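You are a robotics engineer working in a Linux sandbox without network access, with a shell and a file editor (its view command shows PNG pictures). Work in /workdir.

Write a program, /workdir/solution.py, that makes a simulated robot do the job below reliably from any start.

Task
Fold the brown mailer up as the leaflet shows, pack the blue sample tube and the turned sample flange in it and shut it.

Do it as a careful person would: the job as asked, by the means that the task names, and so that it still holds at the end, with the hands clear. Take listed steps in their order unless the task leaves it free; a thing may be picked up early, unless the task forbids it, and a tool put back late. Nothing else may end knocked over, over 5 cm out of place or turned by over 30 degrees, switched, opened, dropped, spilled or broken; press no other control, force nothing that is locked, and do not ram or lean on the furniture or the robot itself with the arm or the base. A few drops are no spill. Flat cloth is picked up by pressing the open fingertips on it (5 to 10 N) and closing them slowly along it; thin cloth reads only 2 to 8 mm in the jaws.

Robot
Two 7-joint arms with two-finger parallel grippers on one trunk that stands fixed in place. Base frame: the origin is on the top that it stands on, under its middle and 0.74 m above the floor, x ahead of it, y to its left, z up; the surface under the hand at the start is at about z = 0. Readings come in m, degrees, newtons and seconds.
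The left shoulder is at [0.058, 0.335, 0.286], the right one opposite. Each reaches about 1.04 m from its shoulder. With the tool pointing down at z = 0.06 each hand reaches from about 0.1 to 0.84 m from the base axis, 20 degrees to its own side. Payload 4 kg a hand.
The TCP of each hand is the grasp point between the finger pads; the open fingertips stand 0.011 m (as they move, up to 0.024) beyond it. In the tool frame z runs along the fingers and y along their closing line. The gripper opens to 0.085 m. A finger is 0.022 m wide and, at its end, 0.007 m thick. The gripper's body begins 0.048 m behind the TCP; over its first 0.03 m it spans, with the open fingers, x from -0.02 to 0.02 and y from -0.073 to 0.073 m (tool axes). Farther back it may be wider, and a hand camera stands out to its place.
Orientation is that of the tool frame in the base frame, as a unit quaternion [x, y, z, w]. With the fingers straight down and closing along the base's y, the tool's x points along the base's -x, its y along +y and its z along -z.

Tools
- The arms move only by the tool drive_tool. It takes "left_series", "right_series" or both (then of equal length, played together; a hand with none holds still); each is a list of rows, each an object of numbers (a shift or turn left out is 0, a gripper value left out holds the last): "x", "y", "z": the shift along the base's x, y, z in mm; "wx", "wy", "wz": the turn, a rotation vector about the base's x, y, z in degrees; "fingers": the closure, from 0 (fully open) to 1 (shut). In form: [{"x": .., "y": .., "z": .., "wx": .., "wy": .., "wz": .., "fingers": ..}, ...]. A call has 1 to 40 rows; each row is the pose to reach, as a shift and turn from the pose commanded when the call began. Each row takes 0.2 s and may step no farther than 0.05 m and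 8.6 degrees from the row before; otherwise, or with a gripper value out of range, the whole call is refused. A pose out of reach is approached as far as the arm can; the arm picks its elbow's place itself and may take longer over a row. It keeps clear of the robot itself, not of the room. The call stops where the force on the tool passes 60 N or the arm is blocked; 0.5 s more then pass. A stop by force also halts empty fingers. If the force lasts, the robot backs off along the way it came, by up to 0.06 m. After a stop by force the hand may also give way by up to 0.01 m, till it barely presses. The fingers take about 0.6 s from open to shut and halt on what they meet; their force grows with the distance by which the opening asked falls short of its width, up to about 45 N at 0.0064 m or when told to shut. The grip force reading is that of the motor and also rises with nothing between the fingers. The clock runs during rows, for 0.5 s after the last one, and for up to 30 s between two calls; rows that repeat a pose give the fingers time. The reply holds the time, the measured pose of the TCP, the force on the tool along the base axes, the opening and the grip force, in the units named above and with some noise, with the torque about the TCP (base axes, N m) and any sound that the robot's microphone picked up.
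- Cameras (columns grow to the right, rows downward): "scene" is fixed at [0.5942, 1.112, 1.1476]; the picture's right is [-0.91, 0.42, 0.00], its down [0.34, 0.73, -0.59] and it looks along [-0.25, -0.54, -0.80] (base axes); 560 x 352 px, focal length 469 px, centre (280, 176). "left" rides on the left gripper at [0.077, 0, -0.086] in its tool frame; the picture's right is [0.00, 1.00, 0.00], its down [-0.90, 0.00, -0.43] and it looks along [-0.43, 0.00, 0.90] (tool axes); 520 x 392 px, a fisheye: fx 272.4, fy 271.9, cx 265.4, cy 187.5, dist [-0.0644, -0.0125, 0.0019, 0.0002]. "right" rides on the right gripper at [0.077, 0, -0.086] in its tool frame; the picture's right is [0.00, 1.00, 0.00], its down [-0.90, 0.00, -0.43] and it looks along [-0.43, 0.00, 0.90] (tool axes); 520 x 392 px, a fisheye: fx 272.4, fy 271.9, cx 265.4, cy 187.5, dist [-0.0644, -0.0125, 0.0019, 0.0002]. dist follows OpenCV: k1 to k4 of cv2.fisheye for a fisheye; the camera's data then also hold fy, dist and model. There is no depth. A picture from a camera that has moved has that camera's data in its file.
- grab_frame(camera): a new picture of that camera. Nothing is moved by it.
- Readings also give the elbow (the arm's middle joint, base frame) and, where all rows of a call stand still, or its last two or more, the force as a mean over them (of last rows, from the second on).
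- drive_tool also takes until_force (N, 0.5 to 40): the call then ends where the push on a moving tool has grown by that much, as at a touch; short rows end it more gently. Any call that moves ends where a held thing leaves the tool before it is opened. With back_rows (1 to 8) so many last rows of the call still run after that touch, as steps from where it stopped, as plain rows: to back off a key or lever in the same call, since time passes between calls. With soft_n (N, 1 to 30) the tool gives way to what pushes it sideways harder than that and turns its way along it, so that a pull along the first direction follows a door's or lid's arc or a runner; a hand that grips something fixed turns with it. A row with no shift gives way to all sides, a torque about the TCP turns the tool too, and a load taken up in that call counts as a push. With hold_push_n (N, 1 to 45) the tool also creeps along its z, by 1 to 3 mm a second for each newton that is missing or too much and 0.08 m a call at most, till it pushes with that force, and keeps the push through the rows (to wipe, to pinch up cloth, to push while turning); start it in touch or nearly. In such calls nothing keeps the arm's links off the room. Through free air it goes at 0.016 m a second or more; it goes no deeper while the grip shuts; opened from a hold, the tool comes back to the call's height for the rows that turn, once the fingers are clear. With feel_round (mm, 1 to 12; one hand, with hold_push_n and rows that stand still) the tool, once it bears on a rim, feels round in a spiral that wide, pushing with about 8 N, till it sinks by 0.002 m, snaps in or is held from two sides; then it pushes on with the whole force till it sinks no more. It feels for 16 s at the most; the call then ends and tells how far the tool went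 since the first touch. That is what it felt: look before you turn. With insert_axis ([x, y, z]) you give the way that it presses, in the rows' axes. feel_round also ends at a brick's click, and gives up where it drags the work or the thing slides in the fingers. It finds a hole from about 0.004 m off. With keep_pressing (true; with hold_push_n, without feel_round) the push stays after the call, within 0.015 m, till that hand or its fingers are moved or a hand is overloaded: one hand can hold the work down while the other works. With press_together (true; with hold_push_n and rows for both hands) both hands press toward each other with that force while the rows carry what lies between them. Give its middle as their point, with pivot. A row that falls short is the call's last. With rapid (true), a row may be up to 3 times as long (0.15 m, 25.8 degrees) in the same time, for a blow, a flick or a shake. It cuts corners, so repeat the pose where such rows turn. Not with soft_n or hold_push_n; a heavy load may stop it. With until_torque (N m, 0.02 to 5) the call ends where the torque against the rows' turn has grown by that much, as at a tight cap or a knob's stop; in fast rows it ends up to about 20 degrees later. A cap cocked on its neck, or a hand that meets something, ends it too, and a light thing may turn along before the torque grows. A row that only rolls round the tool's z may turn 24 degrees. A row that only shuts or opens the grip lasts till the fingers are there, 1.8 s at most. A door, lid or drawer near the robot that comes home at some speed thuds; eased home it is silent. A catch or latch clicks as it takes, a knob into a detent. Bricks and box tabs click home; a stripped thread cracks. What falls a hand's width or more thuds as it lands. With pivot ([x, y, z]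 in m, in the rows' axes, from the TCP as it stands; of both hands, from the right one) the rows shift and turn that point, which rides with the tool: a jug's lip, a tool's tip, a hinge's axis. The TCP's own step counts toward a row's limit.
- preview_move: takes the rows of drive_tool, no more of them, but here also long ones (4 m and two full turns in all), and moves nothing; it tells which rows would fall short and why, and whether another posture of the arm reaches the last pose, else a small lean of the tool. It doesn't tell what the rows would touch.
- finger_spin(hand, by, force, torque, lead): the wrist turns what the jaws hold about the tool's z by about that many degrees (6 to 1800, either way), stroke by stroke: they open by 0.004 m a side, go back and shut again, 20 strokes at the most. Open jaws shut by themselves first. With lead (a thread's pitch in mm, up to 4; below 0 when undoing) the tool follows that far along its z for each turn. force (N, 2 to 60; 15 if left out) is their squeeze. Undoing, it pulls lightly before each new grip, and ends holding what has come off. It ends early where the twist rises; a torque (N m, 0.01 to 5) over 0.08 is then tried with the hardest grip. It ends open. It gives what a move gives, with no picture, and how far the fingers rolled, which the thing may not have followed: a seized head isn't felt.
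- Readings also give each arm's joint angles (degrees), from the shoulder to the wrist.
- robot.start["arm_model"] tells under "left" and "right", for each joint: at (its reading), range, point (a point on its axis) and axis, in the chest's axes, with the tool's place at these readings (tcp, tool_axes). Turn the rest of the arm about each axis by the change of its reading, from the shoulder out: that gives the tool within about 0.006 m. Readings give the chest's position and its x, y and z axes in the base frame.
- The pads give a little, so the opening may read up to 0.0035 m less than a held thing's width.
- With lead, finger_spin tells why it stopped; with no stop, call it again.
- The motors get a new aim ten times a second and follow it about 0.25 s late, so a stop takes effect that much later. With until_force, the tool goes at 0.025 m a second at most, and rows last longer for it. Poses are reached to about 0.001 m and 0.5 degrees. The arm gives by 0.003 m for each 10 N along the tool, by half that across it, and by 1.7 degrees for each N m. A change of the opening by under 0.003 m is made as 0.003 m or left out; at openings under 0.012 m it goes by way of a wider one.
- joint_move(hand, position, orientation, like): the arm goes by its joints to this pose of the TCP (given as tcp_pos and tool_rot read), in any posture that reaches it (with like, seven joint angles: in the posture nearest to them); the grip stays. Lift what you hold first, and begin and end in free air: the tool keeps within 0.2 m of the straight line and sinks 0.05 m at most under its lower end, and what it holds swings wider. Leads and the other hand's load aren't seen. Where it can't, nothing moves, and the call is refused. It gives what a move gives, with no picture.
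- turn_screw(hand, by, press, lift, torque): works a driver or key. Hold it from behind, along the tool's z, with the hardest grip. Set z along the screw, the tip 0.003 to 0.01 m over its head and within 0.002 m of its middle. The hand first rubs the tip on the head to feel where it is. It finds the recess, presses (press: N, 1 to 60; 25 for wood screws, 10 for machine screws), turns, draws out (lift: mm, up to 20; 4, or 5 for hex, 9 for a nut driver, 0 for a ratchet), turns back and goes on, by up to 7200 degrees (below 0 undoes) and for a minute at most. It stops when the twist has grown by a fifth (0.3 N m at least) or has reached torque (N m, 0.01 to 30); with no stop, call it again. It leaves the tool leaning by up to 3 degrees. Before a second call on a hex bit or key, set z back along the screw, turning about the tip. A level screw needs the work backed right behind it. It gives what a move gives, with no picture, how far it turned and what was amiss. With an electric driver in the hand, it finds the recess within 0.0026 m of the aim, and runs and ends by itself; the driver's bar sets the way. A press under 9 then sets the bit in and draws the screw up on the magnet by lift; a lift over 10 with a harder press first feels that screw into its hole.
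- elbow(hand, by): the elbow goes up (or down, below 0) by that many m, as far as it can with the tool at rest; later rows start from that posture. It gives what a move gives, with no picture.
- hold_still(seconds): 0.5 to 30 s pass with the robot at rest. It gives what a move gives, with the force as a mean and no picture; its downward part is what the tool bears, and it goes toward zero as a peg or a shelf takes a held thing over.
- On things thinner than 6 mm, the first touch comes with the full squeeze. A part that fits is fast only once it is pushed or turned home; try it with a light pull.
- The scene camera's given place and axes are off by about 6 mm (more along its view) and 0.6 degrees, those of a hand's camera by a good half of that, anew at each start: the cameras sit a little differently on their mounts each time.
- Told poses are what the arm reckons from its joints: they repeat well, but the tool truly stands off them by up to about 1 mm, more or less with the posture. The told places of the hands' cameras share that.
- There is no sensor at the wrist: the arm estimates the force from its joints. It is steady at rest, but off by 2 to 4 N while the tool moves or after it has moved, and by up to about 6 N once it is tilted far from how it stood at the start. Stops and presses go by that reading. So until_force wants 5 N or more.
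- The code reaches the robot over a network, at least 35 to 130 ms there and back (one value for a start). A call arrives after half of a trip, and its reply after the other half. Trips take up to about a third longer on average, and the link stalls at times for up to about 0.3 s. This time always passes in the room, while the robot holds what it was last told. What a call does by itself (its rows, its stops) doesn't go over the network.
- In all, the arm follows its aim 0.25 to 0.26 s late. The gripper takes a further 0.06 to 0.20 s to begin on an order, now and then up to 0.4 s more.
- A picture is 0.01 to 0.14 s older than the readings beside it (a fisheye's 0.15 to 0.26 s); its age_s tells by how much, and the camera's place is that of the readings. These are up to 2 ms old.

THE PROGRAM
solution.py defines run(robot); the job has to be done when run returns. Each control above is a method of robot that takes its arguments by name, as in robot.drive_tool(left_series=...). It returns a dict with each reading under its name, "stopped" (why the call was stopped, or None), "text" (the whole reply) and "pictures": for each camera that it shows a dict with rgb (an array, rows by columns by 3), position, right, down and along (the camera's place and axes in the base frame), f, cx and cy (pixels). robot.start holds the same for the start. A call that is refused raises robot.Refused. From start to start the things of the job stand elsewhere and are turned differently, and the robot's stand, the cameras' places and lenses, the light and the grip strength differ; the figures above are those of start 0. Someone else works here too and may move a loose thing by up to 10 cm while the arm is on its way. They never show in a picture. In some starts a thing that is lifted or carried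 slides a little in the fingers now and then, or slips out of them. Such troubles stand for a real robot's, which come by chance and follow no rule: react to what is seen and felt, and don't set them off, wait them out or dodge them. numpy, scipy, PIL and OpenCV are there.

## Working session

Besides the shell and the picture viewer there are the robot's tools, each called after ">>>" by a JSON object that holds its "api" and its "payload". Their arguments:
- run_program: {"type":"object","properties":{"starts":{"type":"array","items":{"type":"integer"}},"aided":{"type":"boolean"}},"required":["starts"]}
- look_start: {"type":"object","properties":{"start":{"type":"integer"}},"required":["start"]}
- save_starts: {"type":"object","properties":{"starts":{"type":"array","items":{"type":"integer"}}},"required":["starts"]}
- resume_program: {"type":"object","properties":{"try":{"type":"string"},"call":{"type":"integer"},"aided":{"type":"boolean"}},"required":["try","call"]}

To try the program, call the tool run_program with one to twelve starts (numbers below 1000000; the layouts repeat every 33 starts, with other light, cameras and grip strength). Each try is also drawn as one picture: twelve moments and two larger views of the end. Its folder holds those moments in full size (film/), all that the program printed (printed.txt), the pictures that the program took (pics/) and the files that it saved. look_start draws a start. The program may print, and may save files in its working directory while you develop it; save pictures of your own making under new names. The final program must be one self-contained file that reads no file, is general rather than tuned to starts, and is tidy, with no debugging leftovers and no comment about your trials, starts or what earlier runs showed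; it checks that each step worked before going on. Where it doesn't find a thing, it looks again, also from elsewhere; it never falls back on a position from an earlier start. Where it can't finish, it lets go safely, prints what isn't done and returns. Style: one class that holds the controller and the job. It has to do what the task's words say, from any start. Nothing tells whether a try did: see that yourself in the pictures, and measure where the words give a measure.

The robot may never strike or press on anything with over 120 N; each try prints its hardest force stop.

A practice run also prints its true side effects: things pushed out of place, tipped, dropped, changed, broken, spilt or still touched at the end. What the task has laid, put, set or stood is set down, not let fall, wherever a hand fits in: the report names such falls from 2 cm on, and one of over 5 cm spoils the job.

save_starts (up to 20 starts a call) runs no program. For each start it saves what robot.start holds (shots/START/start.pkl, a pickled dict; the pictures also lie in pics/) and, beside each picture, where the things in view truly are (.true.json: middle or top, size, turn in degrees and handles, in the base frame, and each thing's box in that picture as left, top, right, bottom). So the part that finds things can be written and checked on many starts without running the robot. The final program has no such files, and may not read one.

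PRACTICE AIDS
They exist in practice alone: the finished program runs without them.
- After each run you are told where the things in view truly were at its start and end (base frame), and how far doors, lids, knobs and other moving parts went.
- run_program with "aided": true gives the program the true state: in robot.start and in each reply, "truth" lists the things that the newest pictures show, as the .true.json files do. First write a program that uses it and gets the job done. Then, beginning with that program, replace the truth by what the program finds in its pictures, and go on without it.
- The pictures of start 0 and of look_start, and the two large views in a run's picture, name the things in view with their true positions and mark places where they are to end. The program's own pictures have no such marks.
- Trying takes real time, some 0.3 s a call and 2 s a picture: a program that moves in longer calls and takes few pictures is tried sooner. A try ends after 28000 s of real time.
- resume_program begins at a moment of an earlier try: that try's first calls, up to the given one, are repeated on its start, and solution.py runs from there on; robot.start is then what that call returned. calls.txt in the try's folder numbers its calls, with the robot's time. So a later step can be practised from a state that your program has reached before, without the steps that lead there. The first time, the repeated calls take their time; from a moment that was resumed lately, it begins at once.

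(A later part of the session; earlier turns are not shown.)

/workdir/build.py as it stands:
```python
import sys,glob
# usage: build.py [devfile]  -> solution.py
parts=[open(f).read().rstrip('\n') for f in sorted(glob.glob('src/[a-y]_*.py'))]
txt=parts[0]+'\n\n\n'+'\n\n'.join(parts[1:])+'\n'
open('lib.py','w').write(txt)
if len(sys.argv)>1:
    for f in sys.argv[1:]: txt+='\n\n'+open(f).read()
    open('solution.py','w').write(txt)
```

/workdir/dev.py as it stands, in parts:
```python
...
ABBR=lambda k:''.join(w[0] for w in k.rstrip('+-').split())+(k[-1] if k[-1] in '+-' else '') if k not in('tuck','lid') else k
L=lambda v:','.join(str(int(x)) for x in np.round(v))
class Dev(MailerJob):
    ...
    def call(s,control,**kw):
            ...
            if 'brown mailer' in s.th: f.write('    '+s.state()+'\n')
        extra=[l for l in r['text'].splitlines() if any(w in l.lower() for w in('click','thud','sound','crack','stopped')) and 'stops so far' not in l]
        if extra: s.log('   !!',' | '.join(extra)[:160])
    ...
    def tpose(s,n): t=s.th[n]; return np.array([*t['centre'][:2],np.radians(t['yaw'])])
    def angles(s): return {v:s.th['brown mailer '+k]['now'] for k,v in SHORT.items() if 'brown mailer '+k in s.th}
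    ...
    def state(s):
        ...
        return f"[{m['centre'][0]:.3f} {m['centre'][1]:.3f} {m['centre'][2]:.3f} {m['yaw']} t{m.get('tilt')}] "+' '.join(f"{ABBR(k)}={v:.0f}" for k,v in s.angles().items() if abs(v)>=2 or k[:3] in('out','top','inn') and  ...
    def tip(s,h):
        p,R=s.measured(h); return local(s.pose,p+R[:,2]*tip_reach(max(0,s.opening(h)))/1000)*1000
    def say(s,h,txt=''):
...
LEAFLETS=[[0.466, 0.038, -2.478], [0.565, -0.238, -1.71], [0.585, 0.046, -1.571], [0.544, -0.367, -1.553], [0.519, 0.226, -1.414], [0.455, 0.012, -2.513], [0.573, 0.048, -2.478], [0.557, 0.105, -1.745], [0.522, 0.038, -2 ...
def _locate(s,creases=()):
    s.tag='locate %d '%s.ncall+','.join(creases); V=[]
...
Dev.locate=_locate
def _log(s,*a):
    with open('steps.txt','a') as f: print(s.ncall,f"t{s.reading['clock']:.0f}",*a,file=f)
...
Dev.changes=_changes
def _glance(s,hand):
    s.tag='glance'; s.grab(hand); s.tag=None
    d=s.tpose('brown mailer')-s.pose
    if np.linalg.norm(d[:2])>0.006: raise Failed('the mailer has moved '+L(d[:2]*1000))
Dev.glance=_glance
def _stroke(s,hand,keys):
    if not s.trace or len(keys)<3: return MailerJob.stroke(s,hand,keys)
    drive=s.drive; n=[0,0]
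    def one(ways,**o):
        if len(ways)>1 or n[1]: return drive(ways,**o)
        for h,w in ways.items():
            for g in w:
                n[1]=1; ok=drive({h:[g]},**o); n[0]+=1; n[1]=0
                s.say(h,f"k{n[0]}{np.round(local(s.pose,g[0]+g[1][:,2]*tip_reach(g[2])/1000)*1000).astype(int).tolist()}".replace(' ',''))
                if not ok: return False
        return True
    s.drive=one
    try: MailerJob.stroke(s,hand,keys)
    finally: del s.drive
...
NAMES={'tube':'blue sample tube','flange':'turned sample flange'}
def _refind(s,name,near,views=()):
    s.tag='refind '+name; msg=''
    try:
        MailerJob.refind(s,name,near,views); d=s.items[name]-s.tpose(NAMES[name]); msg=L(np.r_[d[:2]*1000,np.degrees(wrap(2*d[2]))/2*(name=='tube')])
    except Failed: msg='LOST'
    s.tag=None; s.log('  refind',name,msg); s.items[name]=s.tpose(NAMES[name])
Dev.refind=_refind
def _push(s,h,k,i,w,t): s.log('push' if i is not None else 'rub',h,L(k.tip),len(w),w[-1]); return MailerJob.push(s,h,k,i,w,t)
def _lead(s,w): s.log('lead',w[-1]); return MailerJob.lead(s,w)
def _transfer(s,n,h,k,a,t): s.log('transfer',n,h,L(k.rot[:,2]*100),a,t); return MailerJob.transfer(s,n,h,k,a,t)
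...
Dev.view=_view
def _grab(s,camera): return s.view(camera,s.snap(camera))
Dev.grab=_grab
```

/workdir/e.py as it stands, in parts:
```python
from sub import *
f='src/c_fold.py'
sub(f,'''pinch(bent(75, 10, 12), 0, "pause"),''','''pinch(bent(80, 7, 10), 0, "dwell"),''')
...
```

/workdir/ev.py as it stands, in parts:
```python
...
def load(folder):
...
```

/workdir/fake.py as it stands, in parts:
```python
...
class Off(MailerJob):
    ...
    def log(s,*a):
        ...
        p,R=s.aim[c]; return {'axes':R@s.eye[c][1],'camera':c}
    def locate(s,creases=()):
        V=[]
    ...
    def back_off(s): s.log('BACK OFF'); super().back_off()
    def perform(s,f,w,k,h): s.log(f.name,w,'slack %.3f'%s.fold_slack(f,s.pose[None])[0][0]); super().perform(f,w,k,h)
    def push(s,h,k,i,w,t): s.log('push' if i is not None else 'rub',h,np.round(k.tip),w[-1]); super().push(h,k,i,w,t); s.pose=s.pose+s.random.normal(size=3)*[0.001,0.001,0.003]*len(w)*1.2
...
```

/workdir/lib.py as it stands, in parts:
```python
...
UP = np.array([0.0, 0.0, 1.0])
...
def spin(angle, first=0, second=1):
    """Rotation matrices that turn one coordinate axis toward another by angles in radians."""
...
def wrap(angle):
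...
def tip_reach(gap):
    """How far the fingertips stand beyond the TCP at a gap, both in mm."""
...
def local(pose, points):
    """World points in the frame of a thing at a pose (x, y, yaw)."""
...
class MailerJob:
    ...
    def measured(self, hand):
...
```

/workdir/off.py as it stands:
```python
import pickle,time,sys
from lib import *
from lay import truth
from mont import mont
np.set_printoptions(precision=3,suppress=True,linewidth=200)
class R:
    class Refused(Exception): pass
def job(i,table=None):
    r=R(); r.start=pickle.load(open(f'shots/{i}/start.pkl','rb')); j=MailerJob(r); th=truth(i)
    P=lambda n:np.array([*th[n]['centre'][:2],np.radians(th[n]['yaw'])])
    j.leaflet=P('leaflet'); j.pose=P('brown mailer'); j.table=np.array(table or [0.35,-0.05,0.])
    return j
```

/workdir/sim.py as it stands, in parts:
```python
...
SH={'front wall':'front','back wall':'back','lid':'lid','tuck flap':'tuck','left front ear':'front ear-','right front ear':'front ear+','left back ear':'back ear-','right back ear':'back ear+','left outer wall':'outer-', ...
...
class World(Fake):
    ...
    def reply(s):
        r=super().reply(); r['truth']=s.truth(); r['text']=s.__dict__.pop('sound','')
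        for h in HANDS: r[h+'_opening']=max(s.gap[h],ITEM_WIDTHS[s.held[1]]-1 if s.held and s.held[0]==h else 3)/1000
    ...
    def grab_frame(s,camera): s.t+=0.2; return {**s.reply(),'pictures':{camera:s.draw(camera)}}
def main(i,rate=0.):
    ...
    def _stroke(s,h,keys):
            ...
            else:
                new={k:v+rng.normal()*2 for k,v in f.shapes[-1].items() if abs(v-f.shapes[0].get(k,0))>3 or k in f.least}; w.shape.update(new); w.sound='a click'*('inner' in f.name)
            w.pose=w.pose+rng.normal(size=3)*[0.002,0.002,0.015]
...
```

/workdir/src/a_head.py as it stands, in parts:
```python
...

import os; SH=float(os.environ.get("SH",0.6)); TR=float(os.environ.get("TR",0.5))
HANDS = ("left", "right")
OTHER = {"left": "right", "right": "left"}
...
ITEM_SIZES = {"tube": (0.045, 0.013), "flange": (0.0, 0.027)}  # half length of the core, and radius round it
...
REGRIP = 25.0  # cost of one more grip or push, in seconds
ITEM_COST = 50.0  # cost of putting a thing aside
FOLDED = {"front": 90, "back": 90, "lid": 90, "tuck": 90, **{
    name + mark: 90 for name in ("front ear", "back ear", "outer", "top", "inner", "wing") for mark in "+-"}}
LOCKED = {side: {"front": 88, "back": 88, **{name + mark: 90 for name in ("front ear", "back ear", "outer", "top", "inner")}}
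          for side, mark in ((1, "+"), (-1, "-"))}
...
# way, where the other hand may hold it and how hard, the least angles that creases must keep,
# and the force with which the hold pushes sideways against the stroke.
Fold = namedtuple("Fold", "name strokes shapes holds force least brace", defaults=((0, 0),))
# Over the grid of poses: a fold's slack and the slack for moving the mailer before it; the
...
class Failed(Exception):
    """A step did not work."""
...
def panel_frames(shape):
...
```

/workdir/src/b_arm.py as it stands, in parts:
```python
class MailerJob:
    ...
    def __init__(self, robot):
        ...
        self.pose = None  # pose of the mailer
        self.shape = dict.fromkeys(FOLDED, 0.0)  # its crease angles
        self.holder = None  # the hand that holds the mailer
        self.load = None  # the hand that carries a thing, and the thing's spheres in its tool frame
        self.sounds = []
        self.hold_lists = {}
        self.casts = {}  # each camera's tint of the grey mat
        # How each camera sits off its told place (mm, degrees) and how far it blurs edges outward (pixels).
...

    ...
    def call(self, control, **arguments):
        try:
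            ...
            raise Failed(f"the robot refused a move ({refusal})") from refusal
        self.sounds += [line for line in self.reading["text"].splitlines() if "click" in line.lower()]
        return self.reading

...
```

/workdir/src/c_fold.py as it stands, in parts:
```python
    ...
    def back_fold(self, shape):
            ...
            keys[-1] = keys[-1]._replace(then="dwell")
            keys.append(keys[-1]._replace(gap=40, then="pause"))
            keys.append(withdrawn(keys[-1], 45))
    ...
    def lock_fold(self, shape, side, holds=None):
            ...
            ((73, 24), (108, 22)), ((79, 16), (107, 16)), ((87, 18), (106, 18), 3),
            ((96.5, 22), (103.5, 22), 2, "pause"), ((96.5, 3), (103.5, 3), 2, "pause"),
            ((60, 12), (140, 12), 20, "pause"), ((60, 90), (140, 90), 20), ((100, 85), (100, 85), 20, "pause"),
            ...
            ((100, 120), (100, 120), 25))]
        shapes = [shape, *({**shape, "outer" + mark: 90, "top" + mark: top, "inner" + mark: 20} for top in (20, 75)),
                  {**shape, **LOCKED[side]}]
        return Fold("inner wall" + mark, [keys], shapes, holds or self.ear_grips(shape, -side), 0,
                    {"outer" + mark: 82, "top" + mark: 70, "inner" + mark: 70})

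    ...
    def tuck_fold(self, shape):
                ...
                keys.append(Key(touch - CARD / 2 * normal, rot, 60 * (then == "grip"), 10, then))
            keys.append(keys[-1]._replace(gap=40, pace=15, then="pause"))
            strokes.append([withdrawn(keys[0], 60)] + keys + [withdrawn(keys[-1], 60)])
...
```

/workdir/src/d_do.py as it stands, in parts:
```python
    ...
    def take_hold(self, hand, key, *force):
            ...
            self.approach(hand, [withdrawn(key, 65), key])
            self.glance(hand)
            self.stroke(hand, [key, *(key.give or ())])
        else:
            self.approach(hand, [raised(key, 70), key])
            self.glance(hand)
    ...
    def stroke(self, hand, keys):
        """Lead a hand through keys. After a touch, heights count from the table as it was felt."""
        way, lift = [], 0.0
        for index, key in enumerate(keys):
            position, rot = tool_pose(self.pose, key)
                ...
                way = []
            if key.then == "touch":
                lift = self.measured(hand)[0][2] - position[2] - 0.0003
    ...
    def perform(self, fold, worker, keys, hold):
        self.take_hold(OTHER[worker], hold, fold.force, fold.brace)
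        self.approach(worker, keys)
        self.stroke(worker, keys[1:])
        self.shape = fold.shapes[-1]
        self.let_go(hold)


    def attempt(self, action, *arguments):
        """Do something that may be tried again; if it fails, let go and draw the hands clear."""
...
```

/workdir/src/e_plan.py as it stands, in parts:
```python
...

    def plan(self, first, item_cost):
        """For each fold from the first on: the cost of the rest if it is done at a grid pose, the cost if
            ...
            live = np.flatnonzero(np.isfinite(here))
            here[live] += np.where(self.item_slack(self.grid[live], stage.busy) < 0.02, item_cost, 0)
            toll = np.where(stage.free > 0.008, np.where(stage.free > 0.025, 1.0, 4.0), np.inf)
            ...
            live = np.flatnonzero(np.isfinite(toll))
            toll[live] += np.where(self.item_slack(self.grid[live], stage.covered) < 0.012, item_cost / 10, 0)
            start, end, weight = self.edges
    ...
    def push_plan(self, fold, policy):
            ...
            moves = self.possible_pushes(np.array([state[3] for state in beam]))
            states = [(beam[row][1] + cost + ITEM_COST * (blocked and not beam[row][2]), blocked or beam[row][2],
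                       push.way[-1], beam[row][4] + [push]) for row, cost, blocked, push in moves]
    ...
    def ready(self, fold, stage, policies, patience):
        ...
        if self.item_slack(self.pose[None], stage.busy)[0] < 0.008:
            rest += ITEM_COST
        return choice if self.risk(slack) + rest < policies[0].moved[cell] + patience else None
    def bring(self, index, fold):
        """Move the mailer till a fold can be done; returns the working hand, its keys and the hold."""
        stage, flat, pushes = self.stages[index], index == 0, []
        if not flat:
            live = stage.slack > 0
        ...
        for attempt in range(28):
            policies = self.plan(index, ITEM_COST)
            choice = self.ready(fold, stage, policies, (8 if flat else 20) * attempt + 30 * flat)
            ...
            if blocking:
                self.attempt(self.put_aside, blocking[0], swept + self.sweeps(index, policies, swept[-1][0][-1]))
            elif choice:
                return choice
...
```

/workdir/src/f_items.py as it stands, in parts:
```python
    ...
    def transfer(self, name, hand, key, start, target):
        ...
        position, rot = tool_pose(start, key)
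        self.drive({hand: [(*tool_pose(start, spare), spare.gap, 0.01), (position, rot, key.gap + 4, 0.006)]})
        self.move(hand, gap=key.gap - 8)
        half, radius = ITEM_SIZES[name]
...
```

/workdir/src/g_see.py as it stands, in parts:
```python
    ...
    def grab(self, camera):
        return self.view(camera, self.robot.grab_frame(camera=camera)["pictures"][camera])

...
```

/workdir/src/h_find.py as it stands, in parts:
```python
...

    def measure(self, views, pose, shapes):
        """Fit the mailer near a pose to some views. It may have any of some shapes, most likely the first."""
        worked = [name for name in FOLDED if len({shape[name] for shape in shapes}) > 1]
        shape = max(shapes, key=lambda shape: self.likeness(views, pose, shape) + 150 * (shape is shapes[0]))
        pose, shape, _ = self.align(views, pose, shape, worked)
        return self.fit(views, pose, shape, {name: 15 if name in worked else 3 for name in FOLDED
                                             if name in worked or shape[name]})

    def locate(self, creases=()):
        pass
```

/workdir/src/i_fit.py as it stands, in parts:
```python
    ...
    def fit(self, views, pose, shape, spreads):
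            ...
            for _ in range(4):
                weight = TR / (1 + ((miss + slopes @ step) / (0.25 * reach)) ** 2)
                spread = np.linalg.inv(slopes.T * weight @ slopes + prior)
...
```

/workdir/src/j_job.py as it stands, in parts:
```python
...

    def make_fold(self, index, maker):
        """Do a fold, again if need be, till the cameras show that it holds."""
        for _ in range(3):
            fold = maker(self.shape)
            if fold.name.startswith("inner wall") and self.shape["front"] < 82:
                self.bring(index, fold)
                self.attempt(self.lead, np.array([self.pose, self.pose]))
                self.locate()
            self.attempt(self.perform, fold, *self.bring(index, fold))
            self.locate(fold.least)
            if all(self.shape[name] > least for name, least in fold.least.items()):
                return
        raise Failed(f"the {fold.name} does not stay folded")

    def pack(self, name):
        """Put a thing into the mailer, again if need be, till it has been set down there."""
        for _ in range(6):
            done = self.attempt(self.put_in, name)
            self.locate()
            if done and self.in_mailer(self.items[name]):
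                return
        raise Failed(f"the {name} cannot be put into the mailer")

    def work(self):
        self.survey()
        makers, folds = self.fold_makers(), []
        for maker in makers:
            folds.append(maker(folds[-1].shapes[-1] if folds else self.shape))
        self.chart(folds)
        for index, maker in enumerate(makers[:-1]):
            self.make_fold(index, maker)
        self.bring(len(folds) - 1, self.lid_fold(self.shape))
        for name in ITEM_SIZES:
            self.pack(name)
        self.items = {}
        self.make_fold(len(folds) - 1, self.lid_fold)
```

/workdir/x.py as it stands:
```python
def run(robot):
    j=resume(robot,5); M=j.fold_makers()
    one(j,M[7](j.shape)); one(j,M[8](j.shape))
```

```bash
cd /workdir && export OMP_NUM_THREADS=1 && python - <<'E'
from sub import *
sub('src/a_head.py','import os; SH=float(os.environ.get("SH",0.6)); TR=float(os.environ.get("TR",0.5))\n','')
sub('src/i_fit.py','SH ** 2','0.6 ** 2'); sub('src/i_fit.py','TR / (1 +','0.5 / (1 +')
sub('src/a_head.py','''# and the force with which the hold pushes sideways against the stroke.
Fold = namedtuple("Fold", "name strokes shapes holds force least brace", defaults=((0, 0),))''','''# the force with which the hold pushes sideways against the stroke, and how many tabs click home.
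Fold = namedtuple("Fold", "name strokes shapes holds force least brace tabs", defaults=((0, 0), 0))''')
sub('src/a_head.py','ITEM_COST = 50.0  # cost of putting a thing aside\n','ITEM_COST = 50.0  # cost of putting a thing aside\nGUARD = 15.0  # force at which a hand stops that goes down round something, N\n')
sub('src/b_arm.py','self.sounds = []','self.clicks = 0  # how many clicks have been heard')
sub('src/b_arm.py','''self.sounds += [line for line in self.reading["text"].splitlines() if "click" in line.lower()]''',
 '''self.clicks += sum(line.count("click") for line in self.reading["text"].splitlines() if "heard" in line)''')
sub('src/b_arm.py','''        self.hold_lists = {}
''','''        self.item_cost = ITEM_COST
        self.undone = []  # the steps that are still open
        self.hold_lists = {}
''')
sub('src/g_see.py','self.robot.grab_frame(camera=camera)["pictures"]','self.call("grab_frame", camera=camera)["pictures"]')
sub('src/c_fold.py','''        shapes = [shape, *({**shape, "outer" + mark: 90, "top" + mark: top, "inner" + mark: 20} for top in (20, 75)),
                  {**shape, **LOCKED[side]}]
        return Fold("inner wall" + mark, [keys], shapes, holds or self.ear_grips(shape, -side), 0,
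                    {"outer" + mark: 82, "top" + mark: 70, "inner" + mark: 70})''','''        shapes = [shape, *({**shape, "outer" + mark: outer, "top" + mark: top, "inner" + mark: inner}
                           for outer, top, inner in ((90, 20, 20), (90, 75, 20), (50, 40, 55))), {**shape, **LOCKED[side]}]
        return Fold("inner wall" + mark, [keys], shapes, holds or self.ear_grips(shape, -side), 0,
                    {"outer" + mark: 82}, tabs=2)''')
sub('src/d_do.py','''            self.glance(hand)
            self.stroke(hand, [key, *(key.give or ())])''','''            self.glance(hand)
            if not self.move(hand, *tool_pose(self.pose, key), until_force=GUARD):
                raise Failed(f"the {hand} hand lands on something")
            self.stroke(hand, [key, *(key.give or ())])''')
sub('src/d_do.py','''        self.approach(worker, keys)
        self.stroke''','''        self.approach(worker, keys)
        self.glance(worker)
        self.stroke''')
sub('src/d_do.py','self.let_go(hold)\n\n\n','self.let_go(hold)\n\n')
sub('src/h_find.py','> 3000)','> 2000)')
cut('src/h_find.py','    def measure(',None,'''    def measure(self, views, pose, shapes):
        """Fit the mailer near a pose to some views. It may have any of some shapes, most likely the first."""
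        worked = [name for name in FOLDED if np.ptp([shape[name] for shape in shapes]) > 8]
        shape = max(shapes, key=lambda shape: self.likeness(views, pose, shape) + 150 * (shape is shapes[0]))
        pose, shape, _ = self.align(views, pose, shape, worked)
        return self.fit(views, pose, shape, {name: 15 if name in worked else 3 for name in FOLDED
                                             if name in worked or shape[name]})

    def locate(self, shapes=None, creases=()):
        """Measure the mailer's pose and shape, with a close look at some creases. Where the model does not
        fit the views, search round about and look again."""
        shapes, views = shapes or [self.shape], []
        for least in (0.8, 0.75, 0.65, 0.5):
            for _ in range(1 if views else 2):
                views += self.look(placed(self.pose, card_points(shapes[0], 20, filled=False)), views)
            if creases:
                frames = panel_frames(shapes[0])
                views += self.look(placed(self.pose, np.vstack([
                    panel_points(name, 15, False) @ frames[name][0].T + frames[name][1] for name in creases]) / 1000), views)
            views.append(self.grab("scene"))
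            found = self.measure(views, self.pose, shapes)
            if found.share < least:
                other = self.measure(views, self.find_mailer(views, self.pose)[0], shapes)
                found = max(found, other, key=lambda fit: fit.share)
            if found.share > 0.5:
                self.pose, self.shape = found.pose, found.shape
                if found.share >= least and found.doubt < 3:
                    return
        raise Failed("the mailer cannot be made out")
''')
sub('src/e_plan.py','cost + ITEM_COST * (blocked','cost + self.item_cost * (blocked')
sub('src/e_plan.py','rest += ITEM_COST','rest += self.item_cost')
sub('src/e_plan.py','def plan(self, first, item_cost):','def plan(self, first):')
sub('src/e_plan.py','< 0.02, item_cost, 0)','< 0.02, self.item_cost, 0)')
sub('src/e_plan.py','< 0.012, item_cost / 10, 0)','< 0.012, self.item_cost / 10, 0)')
sub('src/e_plan.py','self.plan(index, ITEM_COST)','self.plan(index)')
sub('src/e_plan.py','''        stage, flat, pushes = self.stages[index], index == 0, []
''','''        stage, flat, pushes, self.item_cost = self.stages[index], index == 0, [], ITEM_COST
''')
sub('src/e_plan.py','''                self.attempt(self.put_aside, blocking[0], swept + self.sweeps(index, policies, swept[-1][0][-1]))
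''','''                if not self.attempt(self.put_aside, blocking[0], swept + self.sweeps(index, policies, swept[-1][0][-1])):
                    self.item_cost *= 2
''')
sub('src/f_items.py','''        self.drive({hand: [(*tool_pose(start, spare), spare.gap, 0.01), (position, rot, key.gap + 4, 0.006)]})
''','''        if not self.move(hand, *tool_pose(start, raised(spare, 4)), until_force=GUARD):
            raise Failed(f"the {hand} hand lands on something")
        self.drive({hand: [(*tool_pose(start, spare), spare.gap, 0.01), (position, rot, key.gap + 4, 0.006)]})
''')
sub('src/f_items.py','''                self.load = None
                self.back_off()
                self.refind(name, np.r_[self.aim[hand][0][:2], start[2]])
''','''                self.load, self.items[name] = None, np.r_[self.aim[hand][0][:2], start[2]]
                self.back_off()
                self.refind(name, self.items[name])
''')
cut('src/j_job.py','    def make_fold(',None,'''    def make_fold(self, index, maker):
        """Do a fold, again if need be, till its tabs have clicked and the cameras show that it holds."""
        clicks = self.clicks
        for attempt in range(5):
            fold = maker(self.shape)
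            done = self.attempt(self.perform, fold, *self.bring(index, fold))
            locked = self.clicks - clicks >= fold.tabs
            shapes = fold.shapes[-1:] + fold.shapes[:-1] if done and locked else fold.shapes
            self.locate(shapes[:1] if done and locked and fold.tabs else shapes, fold.least)
            if all(self.shape[name] > least for name, least in fold.least.items()) and (locked or attempt > 1):
                return
            print(f"The {fold.name} is not folded yet.")
        raise Failed(f"the {fold.name} does not stay folded")

    def pack(self, name):
        """Put a thing into the mailer, again if need be, till it has been set down there."""
        for attempt in range(8):
            done = self.attempt(self.put_in, name)
            self.locate()
            if self.in_mailer(self.items[name]) and (done or attempt > 2):
                return
        raise Failed(f"the {name} cannot be put into the mailer")

    def work(self):
        makers, folds = self.fold_makers(), []
        for maker in makers:
            folds.append(maker(folds[-1].shapes[-1] if folds else self.shape))
        self.undone = [fold.name for fold in folds[:-1]] + list(ITEM_SIZES) + [folds[-1].name]
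        self.survey()
        self.chart(folds)
        for index, maker in enumerate(makers[:-1]):
            self.make_fold(index, maker)
            self.undone.pop(0)
        self.bring(len(folds) - 1, self.lid_fold(self.shape))
        for name in ITEM_SIZES:
            self.pack(name)
            self.undone.pop(0)
        self.items = {}
        self.make_fold(len(folds) - 1, self.lid_fold)

    def run(self):
        try:
            self.work()
            print("The mailer is folded, packed and shut.")
        except Failed as trouble:
            print(f"Giving up: {trouble}. Not done: {', '.join(self.undone)}.")
            self.attempt(self.back_off)
''')
open('src/z_run.py','w').write('''def run(robot):
    MailerJob(robot).run()
''')
E
grep -n "heard" runs/063_start5/*.txt | head -3; python - <<'E'
import pickle
st=pickle.load(open('/workdir/shots/0/start.pkl','rb')); print(st['text'][:1500])
E
```

```text
runs/063_start5/steps.txt:51:68 t797    !! heard: click, click
clock: 0.0
left_tcp_pos: [0.4351, 0.6186, 0.2807]
left_tool_rot: [0.0, 1.0, 0.001, 0.0]
left_wrist_force: [0.0, 0.0, 0.0]
left_ft_torque: [0.0, 0.0, 0.0]
left_opening: 0.0853
left_finger_force: 0.0
left_joint angles: [-24.5, 24.0, 20.1, 81.8, -8.3, 75.6, -134.9]
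left_elbow: [0.2159, 0.4071, 0.6692]
right_tcp_pos: [0.3725, 0.0522, 0.2537]
right_tool_rot: [0.0, 1.0, 0.0, 0.0]
right_wrist_force: [0.0, 0.0, 0.0]
right_ft_torque: [0.0, 0.0, 0.0]
right_opening: 0.0853
right_finger_force: 0.1
right_joint angles: [50.3, 27.5, -0.5, 80.2, 0.2, 72.3, 129.2]
right_elbow: [0.1882, -0.184, 0.6591]
chest position: [-0.0, 0.0, 0.2856]
chest axes: [[1.0, -0.0002, 0.0], [0.0002, 1.0, 0.0], [0.0, 0.0, 1.0]]
```

```bash
cd /workdir && export OMP_NUM_THREADS=1 && python - <<'E'
from sub import *
import re
cut('src/d_do.py','        way, lift = [], 0.0\n','            if key.then == "touch":','''        lift = 0.0
        for key in keys:
            position, rot = tool_pose(self.pose, key)
            if not self.move(hand, position + (lift - 0.002 * (key.then == "touch")) * UP, rot, key.gap, key.pace / 1000):
                raise Failed(f"the {hand} hand was stopped in a fold")
''')
sub('src/d_do.py','pace=15, then="pause")','pace=15, then=None)')
sub('src/c_fold.py','keys[-1]._replace(gap=40, then="pause")','keys[-1]._replace(gap=40, then=None)')
sub('src/c_fold.py','keys[-1]._replace(gap=40, pace=15, then="pause")','keys[-1]._replace(gap=40, pace=15)')
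sub('src/c_fold.py',', "pause")',')',0)
sub('src/j_job.py','self.attempt(self.back_off)','self.back_off()')
cut('dev.py','def _locate(','def _log(','''def _locate(s,shapes=None,creases=()):
    s.tag='locate %d '%s.ncall+','.join(creases); old=s.pose.copy(); n0=s.nview
    try: MailerJob.locate(s,shapes,creases)
    finally:
        s.tag=None; F=s.fitted
        if 'brown mailer' in s.th:
            P=s.tpose('brown mailer'); T=s.angles(); D=lambda d:L(np.r_[d[:2]@spin(old[2])[:2,:2]*1000,np.degrees(wrap(d[2]))])
            bad=' '.join(f"{ABBR(k)}={s.shape[k]:.0f}/{T[k]:.0f}" for k in T if abs(s.shape[k]-T[k])>(4 if k in('front','back','lid') else 12))
            s.log('  at',D(P-old),s.changes(),'| err',D(s.pose-P),bad,f"sh{F.share:.2f} v{n0+1}-{s.nview}")
        else: s.log('  at',s.pose,' '.join(f"{ABBR(k)}={v:.0f}" for k,v in s.shape.items() if v),f"sh{F.share:.2f} v{n0+1}-{s.nview}")
Dev.locate=_locate
def _fit(s,*a): s.fitted=MailerJob.fit(s,*a); return s.fitted
Dev.fit=_fit; Dev.nview=0
''')
cut('dev.py','def _glance(','NAMES=','''def _glance(s,hand):
    s.tag='glance'
    try: MailerJob.glance(s,hand)
    finally: s.tag=None
Dev.glance=_glance
def _stroke(s,hand,keys):
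    if not s.trace or len(keys)<3 or 'brown mailer' not in s.th: return MailerJob.stroke(s,hand,keys)
    n=[0]
    def one(h,position=None,rot=None,gap=None,*a,**o):
        ok=MailerJob.move(s,h,position,rot,gap,*a,**o)
        if rot is not None:
            n[0]+=1; s.say(h,f"k{n[0]}{np.round(local(s.pose,position+rot[:,2]*tip_reach(gap)/1000)*1000).astype(int).tolist()}".replace(' ',''))
        return ok
    s.move=one
    try: MailerJob.stroke(s,hand,keys)
    finally: del s.move
Dev.stroke=_stroke
''')
cut('dev.py','def _refind(','def _push(','''def _refind(s,name,near,views=()):
    s.tag='refind '+name
    try: MailerJob.refind(s,name,near,views)
    finally: s.tag=None
    if NAMES[name] in s.th:
        d=s.items[name]-s.tpose(NAMES[name]); s.log('  refind',name,s.items[name],'err',L(np.r_[d[:2]*1000,np.degrees(wrap(2*d[2]))/2*(name=='tube')]))
    else: s.log('  refind',name,s.items[name])
Dev.refind=_refind
''')
cut('dev.py','def _grab(',None,'')
sub('dev.py',"    def tip(s,h):\n        p,R=s.measured(h); return local(s.pose,","    def tip(s,h):\n        p,R=s.measured(h); return local(s.tpose('brown mailer'),")
sub('dev.py',"'stops so far' not in l]","'stops so far' not in l and 'held thing left' not in l]")
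sub('sim.py',"w.sound='a click'*('inner' in f.name)","w.sound='heard: click, click'*('inner' in f.name)")
sub('fake.py','def locate(s,creases=()):','def glance(s,h): pass\n    def locate(s,shapes=None,creases=()):')
sub('fake.py','super().perform(f,w,k,h)','super().perform(f,w,k,h); s.clicks+=2')
open('xw.py','w').write('''def run(robot):
    j=Dev(robot); j.tag='survey'; j.trace=True; st=lambda:j.state() if 'brown mailer' in j.th else ''
    try: j.work(); j.log('DONE',st())
    except Failed as e: j.log('FAILED',e,st()); j.back_off()
    except Exception: j.log('CRASH',traceback.format_exc())
''')
E
grep -n pause src/*.py; python build.py dev.py xr.py xw.py; (python sim.py 3 0.15 > /tmp/a.txt 2>&1 & python sim.py 18 > /tmp/b.txt 2>&1; wait); tail -40 /tmp/a.txt | cut -c1-200; tail -5 /tmp/b.txt; grep -v ' k[0-9]' /tmp/sim3/steps.txt | cut -c1-150 | tail -60
```

```text
t46 front wall err 0,0,0
t129 handle err 0,0,1
t225 back wall err 0,0,0
t303 front ear+ err 0,0,0
t420 front ear- err 0,0,0
   SHOVED
The front ear- is not folded yet.
t454 front ear- err 0,0,1
t506 back ear+ err 0,0,0
t561 back ear- err 0,0,0
t610 side wall- err 0,0,0
t670 inner wall- err 0,0,0
The inner wall- is not folded yet.
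t752 inner wall- err 0,0,-1
   SPOILT
The inner wall- is not folded yet.
t802 inner wall- err 0,0,0
t869 side wall+ err -1,0,-3
   SHOVED
The side wall+ is not folded yet.
t906 side wall+ err 0,0,0
t965 inner wall+ err 0,0,0
The inner wall+ is not folded yet.
t1043 inner wall+ err 0,0,1
The inner wall+ is not folded yet.
t1094 inner wall+ err 0,0,0
t1150 wing+ err 0,0,0
t1235 wing- err 0,0,1
   SHOVED
t1282 tuck flap err 0,0,0
t1413 lid err 0,0,1
RESULT 3 t1470 cpu125 rss 350 [] {} ['-28,4,0', '28,-20,0']
t1062 wing+ err 0,0,0
t1138 wing- err 0,0,-1
t1221 tuck flap err 0,-1,-1
t1332 lid err 0,0,-1
RESULT 18 t1385 cpu102 rss 359 [] {} ['32,2,0', '-20,30,0']
189 t303 FRONT EAR+ right [ 0.364  0.215 -0.178] slack 0.030 k 162,-124,69 hold -55,-60,34 -100,0,0 0,3,-100
224 t370   at 0,-3,-1 fe+=79 | err 0,0,0  sh0.93 v45-48
224 t370 transfer tube right 0,0,-100 [0.316 0.096 0.175] [ 0.527 -0.797  0.   ]
241 t392   refind tube [ 0.527 -0.8   -0.035] err -3,-1,-1
241 t392 lead [0.421 0.191 1.396]
258 t420   at 0,-2,0  | err 0,0,0  sh0.91 v52-54
258 t420 FRONT EAR- right [0.422 0.191 1.4  ] slack 0.030 k -161,-125,69 hold 30,-60,34 100,0,0 0,3,-100
260 t423 TROUBLE the mailer is not where it was None
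269 t435   at -26,-54,6  | err 0,0,0  sh0.92 v56-59
269 t435 lead [0.421 0.191 1.396]
283 t454   at 0,1,1  | err 0,0,0  sh0.92 v61-63
283 t454 FRONT EAR- right [0.42  0.191 1.409] slack 0.030 k -161,-125,69 hold 30,-60,34 100,0,0 0,3,-100
315 t506   at -4,1,0 fe-=77 | err 0,0,0  sh0.91 v66-69
315 t506 BACK EAR+ left [0.418 0.188 1.411] slack 0.030 k 159,131,57 hold -35,-5,3 0,100,0 0,0,-100
349 t561   at -1,0,1 be+=75 | err 0,0,0  sh0.98 v72-75
349 t561 BACK EAR- right [0.418 0.187 1.433] slack 0.030 k -159,131,57 hold 35,-5,3 50,87,0 0,0,-100
380 t610   at -4,-1,0 be-=81 | err 0,0,0  sh0.90 v78-81
380 t610 SIDE WALL- right [0.418 0.183 1.435] slack 0.021 k -258,-2,30 hold 62,-5,3 100,0,0 0,0,-100
418 t670   at 2,-3,1 o-=44 t-=14 i-=13 | err 0,0,0  sh0.87 v84-87
418 t670 INNER WALL- right [0.42  0.184 1.452] slack 0.021 k -242,-2,122 hold 102,35,29 0,-99,-14 0,14,-99
472 t752   at 0,1,-1 f=90 b=89 fe-=89 be-=91 o-=90 t-=89 i-=90 | err 0,0,0  sh0.88 v90-93
472 t752 INNER WALL- right [0.419 0.184 1.437] slack 0.030 k -198,-2,124 hold 102,30,24 0,-99,-12 0,12,-99
511 t802   at 0,0,0  | err 0,0,0  sh0.93 v96-99
511 t802 INNER WALL- right [0.419 0.185 1.439] slack 0.030 k -198,-2,124 hold 102,30,24 0,-99,-12 0,12,-99
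551 t854   at 1,0,-1  | err 0,0,0  sh0.92 v102-105
551 t854 lead [0.452 0.132 1.396]
565 t869   at 0,-1,0  | err 0,1,0  sh0.94 v107-109
565 t869 SIDE WALL+ left [0.451 0.132 1.401] slack 0.029 k 258,-2,30 hold -65,-60,34 100,0,0 0,3,-100
567 t874 TROUBLE the mailer is not where it was None
575 t884   at 45,39,6  | err 0,0,0  sh0.95 v111-114
575 t884 lead [0.452 0.132 1.396]
591 t906   at -3,-3,-1  | err 0,0,0  sh0.93 v116-118
591 t906 SIDE WALL+ left [0.453 0.128 1.372] slack 0.029 k 258,-2,30 hold -65,-60,34 100,0,0 0,3,-100
629 t965   at 0,1,-2 o+=48 t+=15 i+=16 | err 0,0,0  sh0.94 v121-124
629 t965 INNER WALL+ left [0.453 0.128 1.343] slack 0.024 k 242,-2,122 hold -40,-60,34 -100,0,0 0,3,-100
682 t1043   at -1,-1,-1 fe+=91 be+=94 o+=88 t+=93 i+=86 | err 0,0,0 t+=73/93 i+=20/86 sh0.93 v127-130
682 t1043 INNER WALL+ left [0.453 0.127 1.321] slack 0.030 k 198,-2,124 hold -40,-60,34 -100,0,0 0,3,-100
721 t1094   at 4,1,0 o+=93 i+=90 | err 0,0,0 t+=73/91 i+=20/90 sh0.92 v133-136
721 t1094 INNER WALL+ left [0.453 0.131 1.316] slack 0.030 k 198,-2,124 hold -40,-60,34 -100,0,0 0,3,-100
761 t1150   at -3,-1,1  | err 0,0,0 t+=72/91 i+=20/90 sh0.92 v139-142
761 t1150 WING+ left [0.453 0.128 1.327] slack 0.030 k 162,131,157 hold 0,105,158 100,0,0 0,-43,-90
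795 t1209   at -2,0,0 w+=83 | err 0,0,0 t+=71/91 i+=20/90 sh0.98 v145-148
795 t1209 lead [0.422 0.131 1.92 ]
812 t1235   at 2,1,0  | err 0,0,0 t+=71/91 i+=20/90 sh0.97 v150-152
812 t1235 WING- right [0.42  0.133 1.929] slack 0.030 k -162,131,157 hold 0,105,158 100,0,0 0,-43,-90
817 t1250 TROUBLE the mailer is not where it was None
826 t1263   at 15,-58,6  | err 0,0,0 t+=71/91 i+=20/90 w-=118/0 sh0.83 v154-157
826 t1263 lead [0.451 0.162 2.094]
841 t1282   at 2,-4,0  | err 0,0,0 t+=71/91 i+=20/90 w-=120/0 sh0.93 v159-161
841 t1282 TUCK FLAP left [0.453 0.166 2.102] slack 0.028 k 0,139,253 hold -65,-60,34 -97,1,-26 26,3,-97
873 t1335   at -2,-2,1 lid=-38 tuck=58 | err 0,0,0 t+=71/91 i+=20/90 w-=120/0 sh0.90 v164-167
873 t1335 transfer tube right 0,0,-100 [ 0.527 -0.8   -0.035] [0.471 0.141 2.738]
892 t1367   refind tube [0.469 0.141 2.738] err 1,-1,-1
898 t1377   at 0,0,0  | err 0,0,0 t+=71/91 i+=20/90 w-=119/0 sh0.94 v170-172
898 t1377 transfer flange right 21,0,-98 [ 0.091 -0.591  0.54 ] [0.459 0.205 0.558]
917 t1406   refind flange [0.46  0.199 0.558] err 3,-2,0
923 t1413   at 0,0,0  | err 0,0,0 t+=71/91 i+=20/90 w-=117/0 sh0.85 v175-177
923 t1413 LID left [0.456 0.165 2.129] slack 0.019 k 0,127,204 hold -103,-8,60 -87,0,-50 50,0,-87
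961 t1470   at 1,-1,1 lid=86 tuck=93 i+=85 w-=87 w+=89 | err 0,0,0 t+=73/89 sh1.00 v180-183
961 t1470 DONE [0.456 0.167 0.002 122.8 tNone] f=90 b=89 lid=86 tuck=93 fe-=89 fe+=91 be-=91 be+=90 o-=89 t-=91 i-=90 o+=91 t+=89 i+=85 w-=87 w+=89
```

```bash
cd /workdir && export OMP_NUM_THREADS=1 && python - <<'E'
from sub import *
sub('src/h_find.py','''        shape = max(shapes, key=lambda shape: self.likeness(views, pose, shape) + 150 * (shape is shapes[0]))
''','''        pose, shape, _ = max((self.align(views, pose, shape) for shape in shapes),
                             key=lambda found: found[2] + 150 * (found[1] == shapes[0]))
''')
sub('src/h_find.py','def locate(self, shapes=None, creases=()):','def locate(self, creases=()):')
sub('src/h_find.py','shapes, views = shapes or [self.shape], []','shapes, views, self.other_shapes = [self.shape, *self.other_shapes], [], []')
sub('src/b_arm.py','''# its crease angles
''','''# its crease angles
        self.other_shapes = []  # less likely ones, till it is measured again
''')
sub('src/b_arm.py','# how many clicks have been heard','# how many clicks have been heard in the present step')
sub('src/d_do.py','''        self.stroke(worker, keys[1:])
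        self.shape = fold.shapes[-1]
''','''        self.other_shapes = fold.shapes[1:]
        self.stroke(worker, keys[1:])
        locked = self.clicks >= fold.tabs
        self.shape, self.other_shapes = fold.shapes[-1 if locked else -2], [] if fold.tabs and locked else fold.shapes
''')
cut('src/j_job.py','        clicks = self.clicks\n','            print(f"The {fold.name} is not','''        self.clicks = 0
        for attempt in range(5):
            fold = maker(self.shape)
            self.attempt(self.perform, fold, *self.bring(index, fold))
            self.locate(fold.least)
            if all(self.shape[name] > least for name, least in fold.least.items()) and (self.clicks >= fold.tabs or attempt > 1):
                return
''')
sub('dev.py','def _locate(s,shapes=None,creases=()):','def _locate(s,creases=()):'); sub('dev.py','MailerJob.locate(s,shapes,creases)','MailerJob.locate(s,creases)')
sub('fake.py','def locate(s,shapes=None,creases=()):','def locate(s,creases=()):')
sub('fake.py','super().perform(f,w,k,h); s.clicks+=2','s.clicks+=2; super().perform(f,w,k,h)')
sub('sim.py',"r['text']=s.__dict__.pop('sound','')","r['text']=''")
sub('sim.py',"w.sound='heard: click, click'*('inner' in f.name)","s.clicks+=f.tabs")
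E
python build.py dev.py xr.py xw.py; (python sim.py 3 0.2 > /tmp/a.txt 2>&1 & python t20.py 1 31 25 > /tmp/b.txt 2>&1; wait); tail -40 /tmp/a.txt | cut -c1-200 | tr '\n' ';'; cat /tmp/b.txt | cut -c1-140; grep -E '=[0-9-]+/' /tmp/sim3/steps.txt | cut -c1-150 | tail
```

```text
t46 front wall err 0,0,0;t129 handle err 0,0,1;t225 back wall err 0,0,0;t303 front ear+ err 0,0,0;t420 front ear- err 0,0,0;   SHOVED;The front ear- is not folded yet.;t454 front ear- err 0,0,0;t507 back ear+ err 0,0,0;t562 back ear- err 0,0,0;t613 side wall- err 0,0,0;t674 inner wall- err 0,0,0;t774 side wall+ err 0,0,0;   SHOVED;The side wall+ is not folded yet.;t807 side wall+ err 0,0,0;t865 inner wall+ err 0,0,-1;t969 wing+ err 0,0,1;t1014 wing- err 0,0,0;t1061 tuck flap err 0,0,0;t1164 lid err 0,0,-1;RESULT 3 t1218 cpu106 rss 351 [(965, 'left', 1, 5), (965, 'left', 1, 9)] {} ['-27,0,0', '21,-22,0'];31  83 outer-,top-,in e -0.2  0.0 -0.5 sh0.89 d0.6 1s o-=100/47~1 t-=125/40~10 i-=125/58~10
31 rms [0.447 0.621 0.289] max [1.074 1.527 0.494]
25  66 back ear-      e  0.1 -1.0 -0.1 sh0.95 d0.5 1s be-=94/84~15
25  71 outer-,top-    e -0.4  0.3 -0.2 sh0.96 d0.5 1s be-=94/84~3
25  95 outer+,top+,in e  0.9 -0.4 -0.0 sh0.91 d0.6 1s t+=58/92~9 i+=25/87~10
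25 100 wing+          e  0.2 -1.0 -0.1 sh0.90 d0.6 1s t+=63/92~2 i+=29/87~2
25 105                e  0.1 -0.0  0.2 sh0.95 d0.9 0s t+=62/92~2 i+=28/87~2
25 109 wing-          e  0.4 -0.4  0.1 sh0.99 d0.7 1s t+=63/92~2 i+=29/88~2
25 114                e  0.4  0.5  0.3 sh0.97 d0.9 0s t+=60/92~2 i+=26/88~2
25 118 tuck           e  0.8  1.8 -0.2 sh0.97 d0.8 2s t+=61/92~2 i+=27/88~2
25 124                e  0.7  0.1 -0.1 sh0.95 d0.8 0s t+=59/92~2 i+=27/88~3
25 130                e  1.1  0.1 -0.0 sh0.96 d0.7 0s t+=62/92~2 i+=29/88~2
25 rms [0.835 0.625 0.2  ] max [1.741 1.842 0.474]
```

```bash
cd /workdir && export OMP_NUM_THREADS=1; (nohup nice -n 15 python fake.py $(seq 0 32) > /tmp/fake_all.txt 2>&1 &) ; sleep 1
```

```text
(no output)
```

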